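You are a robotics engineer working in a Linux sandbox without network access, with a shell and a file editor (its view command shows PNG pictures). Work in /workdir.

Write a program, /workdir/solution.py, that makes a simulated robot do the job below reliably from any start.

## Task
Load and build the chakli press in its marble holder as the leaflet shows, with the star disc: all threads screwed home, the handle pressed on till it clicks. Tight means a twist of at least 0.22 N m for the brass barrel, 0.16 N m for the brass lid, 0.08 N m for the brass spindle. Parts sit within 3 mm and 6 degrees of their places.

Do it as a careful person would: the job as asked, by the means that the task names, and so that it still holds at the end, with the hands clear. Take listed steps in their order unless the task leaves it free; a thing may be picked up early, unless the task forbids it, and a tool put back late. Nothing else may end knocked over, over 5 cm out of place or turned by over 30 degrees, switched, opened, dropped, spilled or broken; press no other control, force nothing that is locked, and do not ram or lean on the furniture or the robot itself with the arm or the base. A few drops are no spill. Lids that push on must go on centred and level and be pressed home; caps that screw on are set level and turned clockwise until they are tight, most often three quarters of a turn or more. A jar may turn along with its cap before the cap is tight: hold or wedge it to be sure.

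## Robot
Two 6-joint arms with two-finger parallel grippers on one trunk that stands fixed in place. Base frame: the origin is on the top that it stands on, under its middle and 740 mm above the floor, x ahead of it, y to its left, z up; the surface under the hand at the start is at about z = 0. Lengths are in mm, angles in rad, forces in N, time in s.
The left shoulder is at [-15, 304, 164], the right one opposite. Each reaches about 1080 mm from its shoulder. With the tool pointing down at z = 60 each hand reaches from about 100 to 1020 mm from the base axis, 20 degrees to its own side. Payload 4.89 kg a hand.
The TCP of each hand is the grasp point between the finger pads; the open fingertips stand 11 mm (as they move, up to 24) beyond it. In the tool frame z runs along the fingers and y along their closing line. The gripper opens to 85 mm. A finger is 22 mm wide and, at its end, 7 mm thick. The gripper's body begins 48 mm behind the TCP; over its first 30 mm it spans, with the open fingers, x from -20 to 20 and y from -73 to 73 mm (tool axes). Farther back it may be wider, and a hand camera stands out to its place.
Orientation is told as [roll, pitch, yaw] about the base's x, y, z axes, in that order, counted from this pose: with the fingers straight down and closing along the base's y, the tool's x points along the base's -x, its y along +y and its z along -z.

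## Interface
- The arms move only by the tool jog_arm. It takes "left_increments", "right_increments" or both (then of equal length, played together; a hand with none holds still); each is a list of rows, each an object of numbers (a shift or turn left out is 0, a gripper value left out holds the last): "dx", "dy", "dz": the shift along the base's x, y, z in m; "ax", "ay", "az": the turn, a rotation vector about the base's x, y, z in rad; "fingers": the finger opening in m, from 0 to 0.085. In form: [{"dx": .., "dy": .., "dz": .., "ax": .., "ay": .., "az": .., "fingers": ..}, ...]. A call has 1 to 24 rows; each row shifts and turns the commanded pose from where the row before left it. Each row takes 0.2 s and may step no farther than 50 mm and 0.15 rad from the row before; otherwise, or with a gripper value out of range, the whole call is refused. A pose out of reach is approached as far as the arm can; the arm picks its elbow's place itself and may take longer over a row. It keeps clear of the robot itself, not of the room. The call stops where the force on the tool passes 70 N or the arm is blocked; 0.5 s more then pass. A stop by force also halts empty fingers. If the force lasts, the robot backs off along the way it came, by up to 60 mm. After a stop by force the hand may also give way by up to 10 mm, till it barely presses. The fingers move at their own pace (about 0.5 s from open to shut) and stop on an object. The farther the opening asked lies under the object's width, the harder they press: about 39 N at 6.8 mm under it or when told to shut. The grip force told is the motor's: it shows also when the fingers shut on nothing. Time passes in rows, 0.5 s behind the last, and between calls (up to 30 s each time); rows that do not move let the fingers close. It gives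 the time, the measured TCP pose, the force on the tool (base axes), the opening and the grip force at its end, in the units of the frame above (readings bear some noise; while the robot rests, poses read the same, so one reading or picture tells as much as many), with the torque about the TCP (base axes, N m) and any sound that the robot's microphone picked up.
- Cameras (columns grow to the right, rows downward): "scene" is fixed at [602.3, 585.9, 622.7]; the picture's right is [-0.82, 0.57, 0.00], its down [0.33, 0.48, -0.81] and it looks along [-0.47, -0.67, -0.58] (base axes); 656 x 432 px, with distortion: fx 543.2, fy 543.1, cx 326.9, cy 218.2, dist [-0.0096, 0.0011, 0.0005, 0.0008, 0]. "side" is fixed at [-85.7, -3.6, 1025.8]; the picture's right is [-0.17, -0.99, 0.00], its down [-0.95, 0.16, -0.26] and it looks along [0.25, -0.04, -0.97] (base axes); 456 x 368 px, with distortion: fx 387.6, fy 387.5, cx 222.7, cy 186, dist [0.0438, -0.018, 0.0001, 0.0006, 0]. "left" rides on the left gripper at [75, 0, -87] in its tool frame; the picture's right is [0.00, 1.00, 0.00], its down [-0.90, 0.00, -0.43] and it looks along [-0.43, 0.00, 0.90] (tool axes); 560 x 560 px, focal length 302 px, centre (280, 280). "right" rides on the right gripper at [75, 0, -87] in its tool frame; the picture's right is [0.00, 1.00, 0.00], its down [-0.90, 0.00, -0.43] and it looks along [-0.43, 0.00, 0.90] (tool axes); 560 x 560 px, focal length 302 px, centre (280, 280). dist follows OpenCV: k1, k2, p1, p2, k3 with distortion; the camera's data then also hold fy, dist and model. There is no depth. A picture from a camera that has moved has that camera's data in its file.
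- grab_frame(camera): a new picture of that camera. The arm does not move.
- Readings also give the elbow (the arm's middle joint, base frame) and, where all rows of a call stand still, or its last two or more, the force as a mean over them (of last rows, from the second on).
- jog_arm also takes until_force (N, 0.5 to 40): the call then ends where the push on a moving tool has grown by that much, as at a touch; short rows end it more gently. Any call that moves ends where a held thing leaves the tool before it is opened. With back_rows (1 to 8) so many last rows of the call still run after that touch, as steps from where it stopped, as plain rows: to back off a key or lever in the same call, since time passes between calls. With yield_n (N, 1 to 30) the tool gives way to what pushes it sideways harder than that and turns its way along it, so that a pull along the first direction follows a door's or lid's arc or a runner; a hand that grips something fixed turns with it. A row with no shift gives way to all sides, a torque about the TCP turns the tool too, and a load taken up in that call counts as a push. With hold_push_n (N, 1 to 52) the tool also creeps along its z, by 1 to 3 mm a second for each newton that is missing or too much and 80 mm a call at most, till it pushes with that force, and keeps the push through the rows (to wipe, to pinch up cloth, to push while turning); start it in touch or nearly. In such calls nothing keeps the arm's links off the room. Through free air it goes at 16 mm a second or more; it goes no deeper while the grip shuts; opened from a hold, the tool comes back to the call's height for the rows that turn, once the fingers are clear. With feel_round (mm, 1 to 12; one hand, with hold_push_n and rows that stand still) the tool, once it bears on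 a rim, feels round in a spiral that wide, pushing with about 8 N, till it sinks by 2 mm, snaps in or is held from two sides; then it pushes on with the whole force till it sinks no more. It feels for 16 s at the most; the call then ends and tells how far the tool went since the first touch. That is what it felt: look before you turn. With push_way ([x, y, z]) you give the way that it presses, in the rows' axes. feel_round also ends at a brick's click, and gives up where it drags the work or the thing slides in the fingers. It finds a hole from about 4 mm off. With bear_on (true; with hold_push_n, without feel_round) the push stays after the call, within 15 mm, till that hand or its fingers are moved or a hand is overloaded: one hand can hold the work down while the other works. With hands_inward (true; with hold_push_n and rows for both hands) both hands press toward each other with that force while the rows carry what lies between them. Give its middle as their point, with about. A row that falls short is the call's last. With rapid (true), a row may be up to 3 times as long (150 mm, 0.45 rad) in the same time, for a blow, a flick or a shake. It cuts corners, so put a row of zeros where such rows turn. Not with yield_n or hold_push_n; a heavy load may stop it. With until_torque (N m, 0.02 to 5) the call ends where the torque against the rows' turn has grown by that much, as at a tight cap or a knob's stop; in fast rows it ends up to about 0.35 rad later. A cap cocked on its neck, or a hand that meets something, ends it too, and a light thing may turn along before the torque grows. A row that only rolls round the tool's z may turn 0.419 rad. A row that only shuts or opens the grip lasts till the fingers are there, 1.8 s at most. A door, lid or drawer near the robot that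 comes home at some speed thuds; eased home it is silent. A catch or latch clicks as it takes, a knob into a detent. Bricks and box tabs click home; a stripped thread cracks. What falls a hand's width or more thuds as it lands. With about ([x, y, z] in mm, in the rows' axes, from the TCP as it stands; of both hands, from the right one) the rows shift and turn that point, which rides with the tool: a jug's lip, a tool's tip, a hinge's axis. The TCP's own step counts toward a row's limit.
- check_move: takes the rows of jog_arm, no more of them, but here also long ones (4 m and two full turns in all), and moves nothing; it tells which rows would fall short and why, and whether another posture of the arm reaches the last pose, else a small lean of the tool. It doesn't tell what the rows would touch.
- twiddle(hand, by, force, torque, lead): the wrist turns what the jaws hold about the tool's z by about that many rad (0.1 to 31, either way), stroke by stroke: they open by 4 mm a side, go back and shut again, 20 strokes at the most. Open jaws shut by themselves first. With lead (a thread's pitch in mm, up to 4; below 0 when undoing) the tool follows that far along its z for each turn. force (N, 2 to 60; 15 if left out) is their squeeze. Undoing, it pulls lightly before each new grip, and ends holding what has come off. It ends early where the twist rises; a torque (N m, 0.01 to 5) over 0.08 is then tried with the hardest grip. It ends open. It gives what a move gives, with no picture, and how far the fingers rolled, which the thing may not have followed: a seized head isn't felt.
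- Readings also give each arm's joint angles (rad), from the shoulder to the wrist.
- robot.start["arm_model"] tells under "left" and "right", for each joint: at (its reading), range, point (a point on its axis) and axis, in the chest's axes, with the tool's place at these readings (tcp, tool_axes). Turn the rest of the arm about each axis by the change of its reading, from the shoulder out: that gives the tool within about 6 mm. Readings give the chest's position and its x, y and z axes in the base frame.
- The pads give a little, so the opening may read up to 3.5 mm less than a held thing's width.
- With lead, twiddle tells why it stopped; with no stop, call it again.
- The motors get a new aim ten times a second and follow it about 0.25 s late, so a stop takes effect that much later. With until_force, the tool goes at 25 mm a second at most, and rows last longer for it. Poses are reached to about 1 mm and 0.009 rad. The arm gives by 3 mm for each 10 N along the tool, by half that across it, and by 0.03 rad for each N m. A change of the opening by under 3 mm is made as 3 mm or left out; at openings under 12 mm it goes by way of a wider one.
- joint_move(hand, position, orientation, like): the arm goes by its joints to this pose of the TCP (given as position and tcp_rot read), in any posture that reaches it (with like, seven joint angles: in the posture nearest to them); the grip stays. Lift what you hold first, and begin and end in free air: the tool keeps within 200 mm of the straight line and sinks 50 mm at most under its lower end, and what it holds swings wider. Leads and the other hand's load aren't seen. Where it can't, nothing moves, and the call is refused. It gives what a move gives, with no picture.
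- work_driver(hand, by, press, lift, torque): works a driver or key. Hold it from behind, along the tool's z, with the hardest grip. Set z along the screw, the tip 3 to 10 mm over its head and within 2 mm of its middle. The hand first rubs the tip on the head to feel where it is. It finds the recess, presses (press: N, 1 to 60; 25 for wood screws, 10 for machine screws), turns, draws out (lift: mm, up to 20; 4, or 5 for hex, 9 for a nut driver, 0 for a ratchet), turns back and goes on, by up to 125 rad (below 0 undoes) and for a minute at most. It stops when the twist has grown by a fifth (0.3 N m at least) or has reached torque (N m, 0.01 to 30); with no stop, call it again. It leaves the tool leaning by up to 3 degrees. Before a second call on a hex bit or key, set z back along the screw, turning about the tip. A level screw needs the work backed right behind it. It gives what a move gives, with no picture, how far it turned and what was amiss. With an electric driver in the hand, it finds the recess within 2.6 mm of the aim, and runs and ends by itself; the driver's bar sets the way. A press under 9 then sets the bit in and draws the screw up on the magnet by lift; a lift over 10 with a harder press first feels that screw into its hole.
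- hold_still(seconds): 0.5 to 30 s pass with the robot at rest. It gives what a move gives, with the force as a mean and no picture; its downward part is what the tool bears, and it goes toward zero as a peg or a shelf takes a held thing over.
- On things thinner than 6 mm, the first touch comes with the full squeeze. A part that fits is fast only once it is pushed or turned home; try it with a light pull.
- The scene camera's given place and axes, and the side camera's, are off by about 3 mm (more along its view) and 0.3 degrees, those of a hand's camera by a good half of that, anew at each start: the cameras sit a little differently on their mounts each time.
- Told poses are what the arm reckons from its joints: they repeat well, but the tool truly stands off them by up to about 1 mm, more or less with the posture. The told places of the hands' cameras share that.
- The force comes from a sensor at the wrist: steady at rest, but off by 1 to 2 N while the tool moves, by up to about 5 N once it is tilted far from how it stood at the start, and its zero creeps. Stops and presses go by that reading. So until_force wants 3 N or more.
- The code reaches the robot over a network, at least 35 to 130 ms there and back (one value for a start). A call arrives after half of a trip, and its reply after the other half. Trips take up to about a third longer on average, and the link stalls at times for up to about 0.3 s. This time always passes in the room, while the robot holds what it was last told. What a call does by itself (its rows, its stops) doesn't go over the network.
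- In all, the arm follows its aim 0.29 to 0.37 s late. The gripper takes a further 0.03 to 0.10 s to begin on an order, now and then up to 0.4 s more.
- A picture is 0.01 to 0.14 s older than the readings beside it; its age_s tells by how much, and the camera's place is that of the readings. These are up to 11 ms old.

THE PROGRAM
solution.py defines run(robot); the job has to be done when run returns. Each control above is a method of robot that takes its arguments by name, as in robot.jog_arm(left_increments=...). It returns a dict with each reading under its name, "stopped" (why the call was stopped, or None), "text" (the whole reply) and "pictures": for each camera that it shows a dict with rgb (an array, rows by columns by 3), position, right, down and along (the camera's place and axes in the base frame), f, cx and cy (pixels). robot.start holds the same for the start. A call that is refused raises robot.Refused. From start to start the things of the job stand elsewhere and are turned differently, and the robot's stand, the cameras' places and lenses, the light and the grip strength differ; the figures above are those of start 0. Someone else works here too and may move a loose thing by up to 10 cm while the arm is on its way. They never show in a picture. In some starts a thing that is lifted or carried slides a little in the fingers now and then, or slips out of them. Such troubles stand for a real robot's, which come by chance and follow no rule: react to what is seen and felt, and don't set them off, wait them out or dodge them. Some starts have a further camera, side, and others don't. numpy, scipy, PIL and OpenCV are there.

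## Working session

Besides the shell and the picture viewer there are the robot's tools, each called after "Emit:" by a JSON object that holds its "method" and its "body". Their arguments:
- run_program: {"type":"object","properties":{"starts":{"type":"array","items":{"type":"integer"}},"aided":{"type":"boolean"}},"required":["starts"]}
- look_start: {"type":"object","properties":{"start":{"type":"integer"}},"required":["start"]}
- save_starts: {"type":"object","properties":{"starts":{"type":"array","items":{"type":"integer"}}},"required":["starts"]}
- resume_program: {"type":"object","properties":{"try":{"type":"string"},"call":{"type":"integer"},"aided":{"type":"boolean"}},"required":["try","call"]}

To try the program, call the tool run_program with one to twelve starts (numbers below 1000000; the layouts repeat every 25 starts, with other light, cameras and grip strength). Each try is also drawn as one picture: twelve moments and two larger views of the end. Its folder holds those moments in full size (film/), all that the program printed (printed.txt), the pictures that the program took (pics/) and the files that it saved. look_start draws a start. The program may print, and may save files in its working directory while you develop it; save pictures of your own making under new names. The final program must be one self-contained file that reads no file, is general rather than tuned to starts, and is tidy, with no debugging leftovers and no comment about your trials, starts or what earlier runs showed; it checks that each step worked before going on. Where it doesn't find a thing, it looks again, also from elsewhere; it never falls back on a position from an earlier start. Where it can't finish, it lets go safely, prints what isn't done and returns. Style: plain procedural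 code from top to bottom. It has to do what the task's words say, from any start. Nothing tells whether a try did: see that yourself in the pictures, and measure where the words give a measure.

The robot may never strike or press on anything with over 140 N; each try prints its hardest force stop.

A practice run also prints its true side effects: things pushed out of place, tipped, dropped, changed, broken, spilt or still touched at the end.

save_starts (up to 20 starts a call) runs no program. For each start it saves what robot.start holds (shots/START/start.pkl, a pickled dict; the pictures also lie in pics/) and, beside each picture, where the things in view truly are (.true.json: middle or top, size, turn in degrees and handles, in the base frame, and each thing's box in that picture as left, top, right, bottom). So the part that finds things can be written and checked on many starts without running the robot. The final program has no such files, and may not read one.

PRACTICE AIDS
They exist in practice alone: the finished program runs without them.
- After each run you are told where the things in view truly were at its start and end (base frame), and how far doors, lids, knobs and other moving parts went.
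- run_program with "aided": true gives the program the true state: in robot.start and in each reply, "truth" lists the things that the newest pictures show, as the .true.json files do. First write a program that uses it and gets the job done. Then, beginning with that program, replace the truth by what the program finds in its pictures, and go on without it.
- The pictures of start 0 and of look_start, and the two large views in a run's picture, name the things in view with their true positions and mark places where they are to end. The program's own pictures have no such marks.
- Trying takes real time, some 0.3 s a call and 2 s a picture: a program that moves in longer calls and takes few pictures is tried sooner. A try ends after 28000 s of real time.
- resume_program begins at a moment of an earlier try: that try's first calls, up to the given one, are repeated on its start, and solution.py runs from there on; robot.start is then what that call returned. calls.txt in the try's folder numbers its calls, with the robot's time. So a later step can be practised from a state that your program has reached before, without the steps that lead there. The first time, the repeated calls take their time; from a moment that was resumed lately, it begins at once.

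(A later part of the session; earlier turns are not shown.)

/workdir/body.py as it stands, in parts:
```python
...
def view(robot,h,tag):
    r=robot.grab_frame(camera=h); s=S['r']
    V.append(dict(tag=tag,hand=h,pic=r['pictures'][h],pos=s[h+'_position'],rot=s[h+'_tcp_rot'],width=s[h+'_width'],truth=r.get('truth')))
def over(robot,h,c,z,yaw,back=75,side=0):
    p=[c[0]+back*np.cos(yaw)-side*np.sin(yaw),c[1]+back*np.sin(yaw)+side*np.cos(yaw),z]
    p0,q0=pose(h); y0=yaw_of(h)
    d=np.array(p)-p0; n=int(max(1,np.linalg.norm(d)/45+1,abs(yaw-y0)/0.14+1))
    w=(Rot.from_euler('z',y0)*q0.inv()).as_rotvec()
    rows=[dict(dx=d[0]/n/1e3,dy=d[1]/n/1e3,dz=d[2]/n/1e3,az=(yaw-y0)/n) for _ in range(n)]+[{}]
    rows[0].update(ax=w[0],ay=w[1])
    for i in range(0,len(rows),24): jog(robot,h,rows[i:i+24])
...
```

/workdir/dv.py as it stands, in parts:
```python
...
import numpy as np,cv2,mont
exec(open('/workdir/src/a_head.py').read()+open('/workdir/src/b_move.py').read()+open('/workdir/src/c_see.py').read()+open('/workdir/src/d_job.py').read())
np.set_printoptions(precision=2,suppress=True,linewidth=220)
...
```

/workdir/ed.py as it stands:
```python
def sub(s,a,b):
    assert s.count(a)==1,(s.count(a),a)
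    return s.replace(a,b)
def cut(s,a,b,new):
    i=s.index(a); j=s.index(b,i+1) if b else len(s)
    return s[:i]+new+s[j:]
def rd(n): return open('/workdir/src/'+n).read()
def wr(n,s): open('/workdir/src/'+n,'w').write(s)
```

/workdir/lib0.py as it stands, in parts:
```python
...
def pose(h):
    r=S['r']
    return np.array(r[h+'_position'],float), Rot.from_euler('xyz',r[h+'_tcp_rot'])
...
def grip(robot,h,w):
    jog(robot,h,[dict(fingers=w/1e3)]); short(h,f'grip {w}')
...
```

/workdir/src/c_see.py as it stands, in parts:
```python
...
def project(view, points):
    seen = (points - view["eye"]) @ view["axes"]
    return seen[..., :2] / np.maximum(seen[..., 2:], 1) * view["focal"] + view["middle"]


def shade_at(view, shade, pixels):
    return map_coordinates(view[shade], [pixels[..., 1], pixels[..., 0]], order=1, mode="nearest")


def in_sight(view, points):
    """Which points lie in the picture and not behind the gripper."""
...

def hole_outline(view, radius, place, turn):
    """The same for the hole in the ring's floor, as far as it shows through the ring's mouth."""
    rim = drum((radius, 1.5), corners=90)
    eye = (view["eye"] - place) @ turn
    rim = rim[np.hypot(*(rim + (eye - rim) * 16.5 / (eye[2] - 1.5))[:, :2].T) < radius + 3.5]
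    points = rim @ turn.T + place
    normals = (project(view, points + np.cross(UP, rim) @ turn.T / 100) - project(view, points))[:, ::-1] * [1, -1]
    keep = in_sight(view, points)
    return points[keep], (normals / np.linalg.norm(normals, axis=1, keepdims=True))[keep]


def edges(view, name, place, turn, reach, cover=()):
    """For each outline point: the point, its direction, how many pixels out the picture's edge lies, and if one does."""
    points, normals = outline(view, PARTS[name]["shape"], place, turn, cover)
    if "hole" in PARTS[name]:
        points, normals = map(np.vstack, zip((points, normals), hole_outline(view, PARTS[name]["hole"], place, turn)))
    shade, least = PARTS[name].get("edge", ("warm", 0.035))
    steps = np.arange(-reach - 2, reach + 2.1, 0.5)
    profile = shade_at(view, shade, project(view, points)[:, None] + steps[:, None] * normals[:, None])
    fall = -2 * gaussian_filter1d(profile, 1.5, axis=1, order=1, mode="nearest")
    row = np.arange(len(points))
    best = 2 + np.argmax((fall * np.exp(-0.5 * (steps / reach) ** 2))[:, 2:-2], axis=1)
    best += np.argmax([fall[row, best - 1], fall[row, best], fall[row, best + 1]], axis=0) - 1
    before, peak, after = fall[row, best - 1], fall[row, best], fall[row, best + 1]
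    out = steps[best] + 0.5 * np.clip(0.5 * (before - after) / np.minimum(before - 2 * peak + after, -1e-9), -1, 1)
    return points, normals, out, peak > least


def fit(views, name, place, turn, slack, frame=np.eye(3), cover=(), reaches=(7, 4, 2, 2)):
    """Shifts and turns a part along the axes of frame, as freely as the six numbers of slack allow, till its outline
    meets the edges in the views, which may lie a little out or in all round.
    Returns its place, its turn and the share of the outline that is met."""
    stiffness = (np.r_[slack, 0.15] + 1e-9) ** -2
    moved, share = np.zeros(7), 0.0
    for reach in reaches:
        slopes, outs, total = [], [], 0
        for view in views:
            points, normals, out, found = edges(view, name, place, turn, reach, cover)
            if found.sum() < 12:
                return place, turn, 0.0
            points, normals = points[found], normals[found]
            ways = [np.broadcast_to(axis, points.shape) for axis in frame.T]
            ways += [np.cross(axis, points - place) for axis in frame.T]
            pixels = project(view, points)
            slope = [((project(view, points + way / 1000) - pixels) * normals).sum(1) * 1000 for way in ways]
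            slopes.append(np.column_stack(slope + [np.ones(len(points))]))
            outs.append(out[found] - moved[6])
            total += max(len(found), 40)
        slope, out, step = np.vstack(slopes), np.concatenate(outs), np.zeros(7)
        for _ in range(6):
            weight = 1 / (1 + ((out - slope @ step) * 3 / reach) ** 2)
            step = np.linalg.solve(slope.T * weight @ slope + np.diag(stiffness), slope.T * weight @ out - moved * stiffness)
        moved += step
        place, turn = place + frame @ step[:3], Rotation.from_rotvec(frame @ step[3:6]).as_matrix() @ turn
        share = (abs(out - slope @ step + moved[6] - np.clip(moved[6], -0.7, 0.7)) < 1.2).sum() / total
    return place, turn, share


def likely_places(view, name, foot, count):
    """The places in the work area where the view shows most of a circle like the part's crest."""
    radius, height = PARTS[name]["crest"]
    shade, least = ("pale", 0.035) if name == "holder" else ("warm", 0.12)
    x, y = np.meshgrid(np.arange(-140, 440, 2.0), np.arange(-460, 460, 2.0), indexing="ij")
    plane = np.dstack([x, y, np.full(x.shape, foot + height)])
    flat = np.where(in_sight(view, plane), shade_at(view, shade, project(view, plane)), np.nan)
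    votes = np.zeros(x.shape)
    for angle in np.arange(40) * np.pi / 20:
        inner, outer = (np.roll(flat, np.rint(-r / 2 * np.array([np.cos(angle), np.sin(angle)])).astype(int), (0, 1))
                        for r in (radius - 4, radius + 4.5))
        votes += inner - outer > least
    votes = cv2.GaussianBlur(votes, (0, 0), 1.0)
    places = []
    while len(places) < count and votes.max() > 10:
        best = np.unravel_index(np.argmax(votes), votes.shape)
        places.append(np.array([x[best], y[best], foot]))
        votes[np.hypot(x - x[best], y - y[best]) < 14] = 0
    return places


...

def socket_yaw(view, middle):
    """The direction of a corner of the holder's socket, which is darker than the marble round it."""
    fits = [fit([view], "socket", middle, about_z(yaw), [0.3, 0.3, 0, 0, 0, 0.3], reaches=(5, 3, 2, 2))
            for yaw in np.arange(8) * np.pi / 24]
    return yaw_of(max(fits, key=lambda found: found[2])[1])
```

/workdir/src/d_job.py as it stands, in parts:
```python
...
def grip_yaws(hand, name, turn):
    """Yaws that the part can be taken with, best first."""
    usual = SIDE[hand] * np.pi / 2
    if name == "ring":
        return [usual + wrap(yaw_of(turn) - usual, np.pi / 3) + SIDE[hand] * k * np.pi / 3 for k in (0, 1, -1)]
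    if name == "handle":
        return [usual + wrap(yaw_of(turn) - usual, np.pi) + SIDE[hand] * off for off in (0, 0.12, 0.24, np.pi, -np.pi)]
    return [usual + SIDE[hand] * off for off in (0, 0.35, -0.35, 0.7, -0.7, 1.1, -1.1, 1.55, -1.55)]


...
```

```bash
cd /workdir && rm -rf src_bak2 && cp -r src src_bak2 && cat > src/a_head.py <<'E'
"""Loads and builds the chakli press in its marble holder.

Each part is found with a hand camera by fitting its outline, taken from above, set in place under a force guard
and then checked by touch. A part that has fallen over is first stood up where it came from.
Lengths are in mm, angles in rad, forces in N and twists in N m. A pose is [x, y, z, roll, pitch, yaw].
"""
import cv2
import numpy as np
from scipy.ndimage import gaussian_filter1d, map_coordinates
from scipy.optimize import least_squares
from scipy.spatial.transform import Rotation


def drum(*circles, corners=48):
    """Corners of a convex upright body, given by its circles as (radius, height)."""
    a = np.arange(corners) * 2 * np.pi / corners
    return np.vstack([np.column_stack([r * np.cos(a), r * np.sin(a), np.full(corners, z)]) for r, z in circles])


def handle_arm(way):
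    """Corners of one wooden arm of the handle."""
    return drum((6.4, 10), (9.0, 46), (5, 50), corners=16)[:, [2, 0, 1]] * [way, 1, 1] + [0, 0, 9]


# shape: convex bodies, measured from the middle of the foot. crest: radius and height of a circle that shows from
# above, a hole if the radius is below 0. foot: height where it waits. period: turn after which it looks the same.
# grip: height of the TCP over the foot. lying: where the TCP goes, along and over the axis, if it has fallen over.
# gape, squeeze, width: finger openings before, asked for and in the grip.
# rim, seat, home: height of the foot where it would catch on an edge, where it is let down to, and where it ends.
# pitch, tight, twist: the thread's lead, the twist that counts as tight, and the twist aimed at.
PARTS = {
    "holder": dict(shape=[drum((70.4, 0), (70.4, 22), corners=120)], crest=(70, 22), foot=0, edge=("pale", 0.012)),
    "socket": dict(shape=[drum((31.5, 22), corners=6)], edge=("dark", 0.03)),
    "ring": dict(shape=[drum((31, 6), (31.1, 18), corners=6)], crest=(-18.1, 1.5), foot=4, period=np.pi / 3,
                 height=18, grip=30, gape=68, squeeze=0, width=54, rim=22, seat=14, home=14),
    "disc": dict(shape=[drum((22.3, 0), (22.3, 2))], crest=(22, 2), foot=14,
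                 height=2, grip=18.5, gape=58, squeeze=38, width=44, rim=32, seat=36, home=17),
    "barrel": dict(shape=[drum((22, 0), (22.3, 85))], crest=(22.3, 85), foot=4, lying=(64, 4),
                   height=85, grip=76, gape=62, squeeze=0, width=44.5, rim=32, seat=25, home=19,
                   pitch=2.0, tight=0.22, twist=0.36),
    "dough": dict(shape=[drum((17, 0), (19.2, 3), (19.4, 53), (17, 56))], crest=(19.3, 53), foot=4, lying=(36, 6),
                  height=56, grip=64, gape=56, squeeze=35.5, width=35.5, rim=104, seat=63.5, home=19),
    "piston": dict(shape=[drum((19.6, 0), (19.6, 10)), drum((7.5, 10), (7.5, 24))], crest=(19.3, 10), foot=4,
                   height=24, grip=38, gape=36, squeeze=0, width=16, rim=104, seat=91, home=75),
    "lid": dict(shape=[drum((26.5, 0), (26.5, 12)), drum((9.5, 12), (9.5, 24))], crest=(26, 12), foot=4,
                height=24, grip=23, gape=67, squeeze=0, width=53, rim=104, seat=100, home=94,
                pitch=2.0, tight=0.16, twist=0.29),
    "spindle": dict(shape=[drum((5.7, 0), (5.7, 59)), drum((12.5, 59), (12.5, 70.5)), drum((4, 70.5), (4, 82))],
                    crest=(12.5, 70.5), foot=4, lying=(75, 11),
                    height=82, grip=76, gape=44, squeeze=0, width=25.5, rim=118, seat=114, home=104,
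                    pitch=2.5, tight=0.08, twist=0.17),
    "handle": dict(shape=[drum((10.8, 0), (10.8, 18)), handle_arm(1), handle_arm(-1)], crest=(11, 18), foot=4,
                   period=np.pi, height=18, grip=28, gape=38, squeeze=0, width=22, rim=186, seat=175, home=174),
}
WORK = {"right": ["ring", "disc", "barrel"], "left": ["dough", "piston", "lid", "spindle", "handle"]}
SIDE = {"right": 1, "left": -1}      # each hand works across, at the tray on this side of the holder
USUAL = {"right": np.pi / 2, "left": -np.pi / 2}    # its usual yaw
STROKE = {"right": (3.7, -1.7), "left": (1.5, -3.9)}    # the yaws between which it screws
LENS = np.array([-75.0, 0.0, 87.0])  # the hand camera's place, in the axes of a hand that points down
UP = np.array([0.0, 0.0, 1.0])

now = {}                             # the newest readings and what has been measured so far


E
cat > src/b_move.py <<'E'
# ---------------------------------------------------------------- moving

def turn_of(angles):
    return Rotation.from_euler("xyz", angles).as_matrix()


def about_z(angle):
    return turn_of([0, 0, angle])


def yaw_of(turn):
    return np.arctan2(turn[1, 0], turn[0, 0])


def wrap(angle, period):
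    return (angle + period / 2) % period - period / 2


def level(spot, height, yaw):
    """The pose with the fingers straight down over a spot."""
    return np.r_[spot[:2], height, 0, 0, yaw]


def at_height(pose, height):
    return np.r_[pose[:2], height, pose[3:]]


def tcp(hand):
    return np.array(now["read"][hand + "_position"], float)


def hand_axes(hand):
    """x away from the hand camera, y along the fingers' closing line, z up the fingers."""
    return turn_of(now["read"][hand + "_tcp_rot"])


def wrist_yaw(hand):
    """The tool's yaw, counted on past a half turn as the wrist is wound."""
    joints = now["read"][hand + "_joint angles"]
    wound = SIDE[hand] * (joints[0] - joints[6])
    return wound + wrap(now["read"][hand + "_tcp_rot"][2] - wound, 2 * np.pi)


def pose_of(hand):
    return np.r_[tcp(hand), now["read"][hand + "_tcp_rot"][:2], wrist_yaw(hand)]


def opening(hand):
    return now["read"][hand + "_width"]


def holds(hand, name):
    return abs(opening(hand) - PARTS[name]["width"]) < 3 and now["read"][hand + "_grip_force"] > 0.35


def push(hand):
    return now["read"][hand + "_ft_force"][2]


def twist(hand):
    return now["read"][hand + "_wrist_torque"][2]


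def tip_length(width):
    """How far the fingertips stand beyond the TCP at this opening."""
    return np.interp(width, [0, 14, 26, 39, 44, 54, 70, 85], [24, 24.2, 23.7, 22.5, 21.8, 20.1, 15.8, 11])


def jog(robot, hand, rows, **options):
    """Plays any number of rows. Returns why they were stopped, or None."""
    for first in range(0, len(rows), 24):
        now["read"] = robot.jog_arm(**{hand + "_increments": rows[first:first + 24]}, **options)
        if now["read"]["stopped"]:
            break
    return now["read"]["stopped"]


def set_fingers(robot, hand, width):
    jog(robot, hand, [{"fingers": min(width, 85) / 1000}])


def rows_through(poses):
    turned = Rotation.from_euler("xyz", poses[:, 3:])
    steps = np.hstack([np.diff(poses[:, :3], axis=0) / 1000, (turned[1:] * turned[:-1].inv()).as_rotvec()])
    return [dict(zip(("dx", "dy", "dz", "ax", "ay", "az"), map(float, step))) for step in steps]


def move(robot, hand, goal, pace=45.0):
    """Goes to a pose in free air, starting and ending softly. True once the hand is there."""
    for _ in range(3):
        way = goal - pose_of(hand)
        count = int(np.pi / 2 * max(np.linalg.norm(way[:3]) / pace, abs(way[3:]).sum() / 0.145)) + 1
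        done = (1 - np.cos(np.linspace(0, np.pi, count + 1))) / 2
        if jog(robot, hand, rows_through(pose_of(hand) + np.outer(done, way))):
            return False
        if np.linalg.norm(tcp(hand) - goal[:3]) < 2.5:
            return abs(pose_of(hand) - goal)[3:].max() < 0.04
    return False


def trim(robot, hand, miss):
    """Takes out a small miss in x and y, in whole steps of the arm's finest move."""
    x, y = np.rint(np.clip(miss[:2], -10, 10) / 1.25) * 0.0012
    if x or y:
        jog(robot, hand, [{"dx": x, "dy": y}])


def rise(robot, hand, height):
    """Goes straight up to at least this height."""
    for _ in range(3):
        gap = height - tcp(hand)[2]
        if gap > 3:
            count = int(gap / 25) + 2
            jog(robot, hand, [{"dz": gap / count / 1000}] * count)


def safe_height():
    """The height from which the fingers and their load clear everything on the table."""
    return max(now["top"], 90) + 45 if now["carry"] is None else now["carry"]


def route_to(hand, goal):
    """The poses that lead to a goal by way of the safe height."""
    poses = [at_height(pose_of(hand), safe_height())] if tcp(hand)[2] < safe_height() - 3 else []
    return poses + ([at_height(goal, safe_height())] if goal[2] < safe_height() - 5 else []) + [goal]


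def travel(robot, hand, goal):
    rise(robot, hand, safe_height())
    return all(move(robot, hand, pose) for pose in route_to(hand, goal))


def in_reach(robot, hand, poses):
    """Whether the hand can go through these poses from where it is."""
    legs = [np.linspace(start, end, 4)[1:] for start, end in zip([pose_of(hand)] + poses, poses)]
    rows = rows_through(np.vstack([pose_of(hand)] + legs))
    return "every row is in reach" in robot.check_move(**{hand + "_increments": rows})["text"]


def roll_to(robot, hand, yaw):
    turn = yaw - wrist_yaw(hand)
    count = int(abs(turn) / 0.4) + 1
    jog(robot, hand, [{"az": turn / count}] * count)


def sink(robot, hand, height, force=4.0, step=1.0):
    """Goes straight down to this height. True if something is touched on the way."""
    free = push(hand)
    for _ in range(12):
        drop = min(tcp(hand)[2] - height, 24 * step)
        if drop < 0.5:
            break
        count = int(np.ceil(drop / step))
        if jog(robot, hand, [{"dz": -drop / count / 1000}] * count, until_force=force) or push(hand) - free > force:
            return True
    return False


def bring_camera_over(robot, hand, spot, height):
    """Brings the hand camera as nearly straight over a spot as the arm allows."""
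    rise(robot, hand, safe_height())
    for share in (1, 0.65, 0.3, 0, -0.5):
        goal = level(spot[:2] - share * (about_z(USUAL[hand]) @ LENS)[:2], height, USUAL[hand])
        if in_reach(robot, hand, [at_height(goal, height + 25), goal]):
            return travel(robot, hand, goal)
    return False


E
cat > e5.py <<'E'
from ed import *
s=rd('c_see.py')
s=cut(s,'def hole_outline','def edges','''def hole_outline(view, radius, height, place, turn):
    """The same for the hole in the ring's floor, as far as it shows through the ring's mouth."""
    rim = drum((radius, height), corners=90)
    eye = (view["eye"] - place) @ turn
    rim = rim[np.hypot(*(rim + (eye - rim) * 16.5 / (eye[2] - height))[:, :2].T) < radius + 3.5]
    points = rim @ turn.T + place
    normals = (project(view, points + np.cross(UP, rim) @ turn.T / 100) - project(view, points))[:, ::-1] * [1, -1]
    keep = in_sight(view, points)
    return points[keep], (normals / np.linalg.norm(normals, axis=1, keepdims=True))[keep]


''')
s=sub(s,'''    if "hole" in PARTS[name]:
        points, normals = map(np.vstack, zip((points, normals), hole_outline(view, PARTS[name]["hole"], place, turn)))
''','''    if name == "ring":
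        hole = hole_outline(view, *np.abs(PARTS[name]["crest"]), place, turn)
        points, normals = np.vstack([points, hole[0]]), np.vstack([normals, hole[1]])
''')
s=sub(s,'''        share = (abs(out - slope @ step + moved[6] - np.clip(moved[6], -0.7, 0.7)) < 1.2).sum() / total
''','''        misses = out - slope @ step + moved[6] - np.clip(moved[6], -0.7, 0.7)
        share = (1 / (1 + (misses / 1.3) ** 4)).sum() / total
''')
s=cut(s,'def likely_places','def socket_yaw','''def likely_places(view, name, turns, inner, outer, height):
    """Where in the work area the view shows the part's colour at the inner marks and not at the outer ones,
    with the marks turned in any of the given ways and laid at this height. Returns (x and y, turn), best first."""
    shade, least = ("pale", 0.035) if name == "holder" else ("warm", 0.12)
    x, y = np.meshgrid(np.arange(-140, 440, 2.0), np.arange(-460, 460, 2.0), indexing="ij")
    plane = np.dstack([x, y, np.full(x.shape, height)])
    flat = np.where(in_sight(view, plane), shade_at(view, shade, project(view, plane)), np.nan).astype(np.float32)
    votes = np.zeros((len(turns),) + x.shape, np.float32)
    for vote, turn in zip(votes, turns):
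        for pair in zip(inner, outer):
            inside, outside = (np.roll(flat, np.rint(-(turn @ mark)[:2] / 2).astype(int), (0, 1)) for mark in pair)
            vote += inside - outside > least
        vote[:] = cv2.GaussianBlur(vote, (0, 0), 1.0)
    places = []
    while len(places) < 6 and votes.max() > 10:
        way, *cell = np.unravel_index(np.argmax(votes), votes.shape)
        spot = np.array([x[tuple(cell)], y[tuple(cell)]])
        places.append((spot, turns[way]))
        votes[:, np.hypot(x - spot[0], y - spot[1]) < 14] = 0
    return places


def standing_guesses(view, name):
    """Places and turns from which to fit a part that stands."""
    part = PARTS[name]
    radius, height = part["crest"]
    inner, outer = (drum((r, 0), corners=40) for r in (radius - 4, radius + 4.5))
    spots = likely_places(view, name, [np.eye(3)], inner, outer, part["foot"] + height)
    return [(np.r_[spot, part["foot"]], about_z(yaw)) for spot, _ in spots for yaw in np.arange(0, part.get("period", 0.1), 0.4)]


def lying_guesses(view, name):
    """The same for a long part that lies on its side."""
    corners, half = np.vstack(PARTS[name]["shape"]), PARTS[name]["height"] / 2
    along = np.linspace(3 - half, half - 3, 16)
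    radii = np.interp(along + half, corners[:, 2], np.hypot(corners[:, 0], corners[:, 1]))
    inner, outer = ([(0, way * (r + out), z) for r, z in zip(radii, along) for way in (1, -1)]
                    + [(0, y * radii[end], way * (half + out)) for way, end in ((-1, 0), (1, -1)) for y in (-0.5, -0.2, 0.2, 0.5)]
                    for out in (-3, 5))
    turns = [turn_of([0, np.pi / 2, yaw]) for yaw in np.arange(30) * np.pi / 15]
    height = radii.max() + 3
    return [(np.r_[spot, height] - half * turn[:, 2], turn) for spot, turn in likely_places(view, name, turns, inner, outer, height)]


def has_star(view, place, turn):
    """Whether the disc at this place has a wide hole in its middle and none farther out."""
    def metal(radii):
        return shade_at(view, "warm", project(view, drum(*[(r, 2) for r in radii], corners=72) @ turn.T + place))
    brass, outer = np.median(metal([18, 19])), metal(range(11, 18))
    return (metal([1, 2, 3]) < 0.7 * brass).mean() > 0.75 and np.percentile(outer, 1.5) > 0.75 * brass


def body_of(name, place, turn):
    return [body @ turn.T + place for body in PARTS[name]["shape"]]


def lowest_of(name, place, turn):
    return min(place[2], np.vstack(body_of(name, place, turn))[:, 2].min())


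def sightings(view, name, cover=(), fallen=False):
    """Where a part may be in a view, as (place, turn, share of the outline met), best first."""
    part = PARTS[name]
    slack = [20, 20, 8, 0, 0, 1 if "period" in part else 0]
    found = [fit([view], name, *guess, slack, cover=cover) for guess in standing_guesses(view, name)]
    if fallen and "lying" in part:
        found += [fit([view], name, *guess, [20, 20, 8, 0.05, 0.05, 0.3], cover=cover) for guess in lying_guesses(view, name)]
    found = [(place, turn, share) for place, turn, share in found if share > (0.4 if fallen else 0.55)
             and -20 < lowest_of(name, place, turn) < 45 and (name != "disc" or has_star(view, place, turn))]
    return sorted(found, key=lambda sighting: -sighting[2])


''')
wr('c_see.py',s)
E
python3 e5.py; sed -n '/^def socket_yaw/,$p' src/c_see.py
```

```text
def socket_yaw(view, middle):
    """The direction of a corner of the holder's socket, which is darker than the marble round it."""
    fits = [fit([view], "socket", middle, about_z(yaw), [0.3, 0.3, 0, 0, 0, 0.3], reaches=(5, 3, 2, 2))
            for yaw in np.arange(8) * np.pi / 24]
    return yaw_of(max(fits, key=lambda found: found[2])[1])
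```

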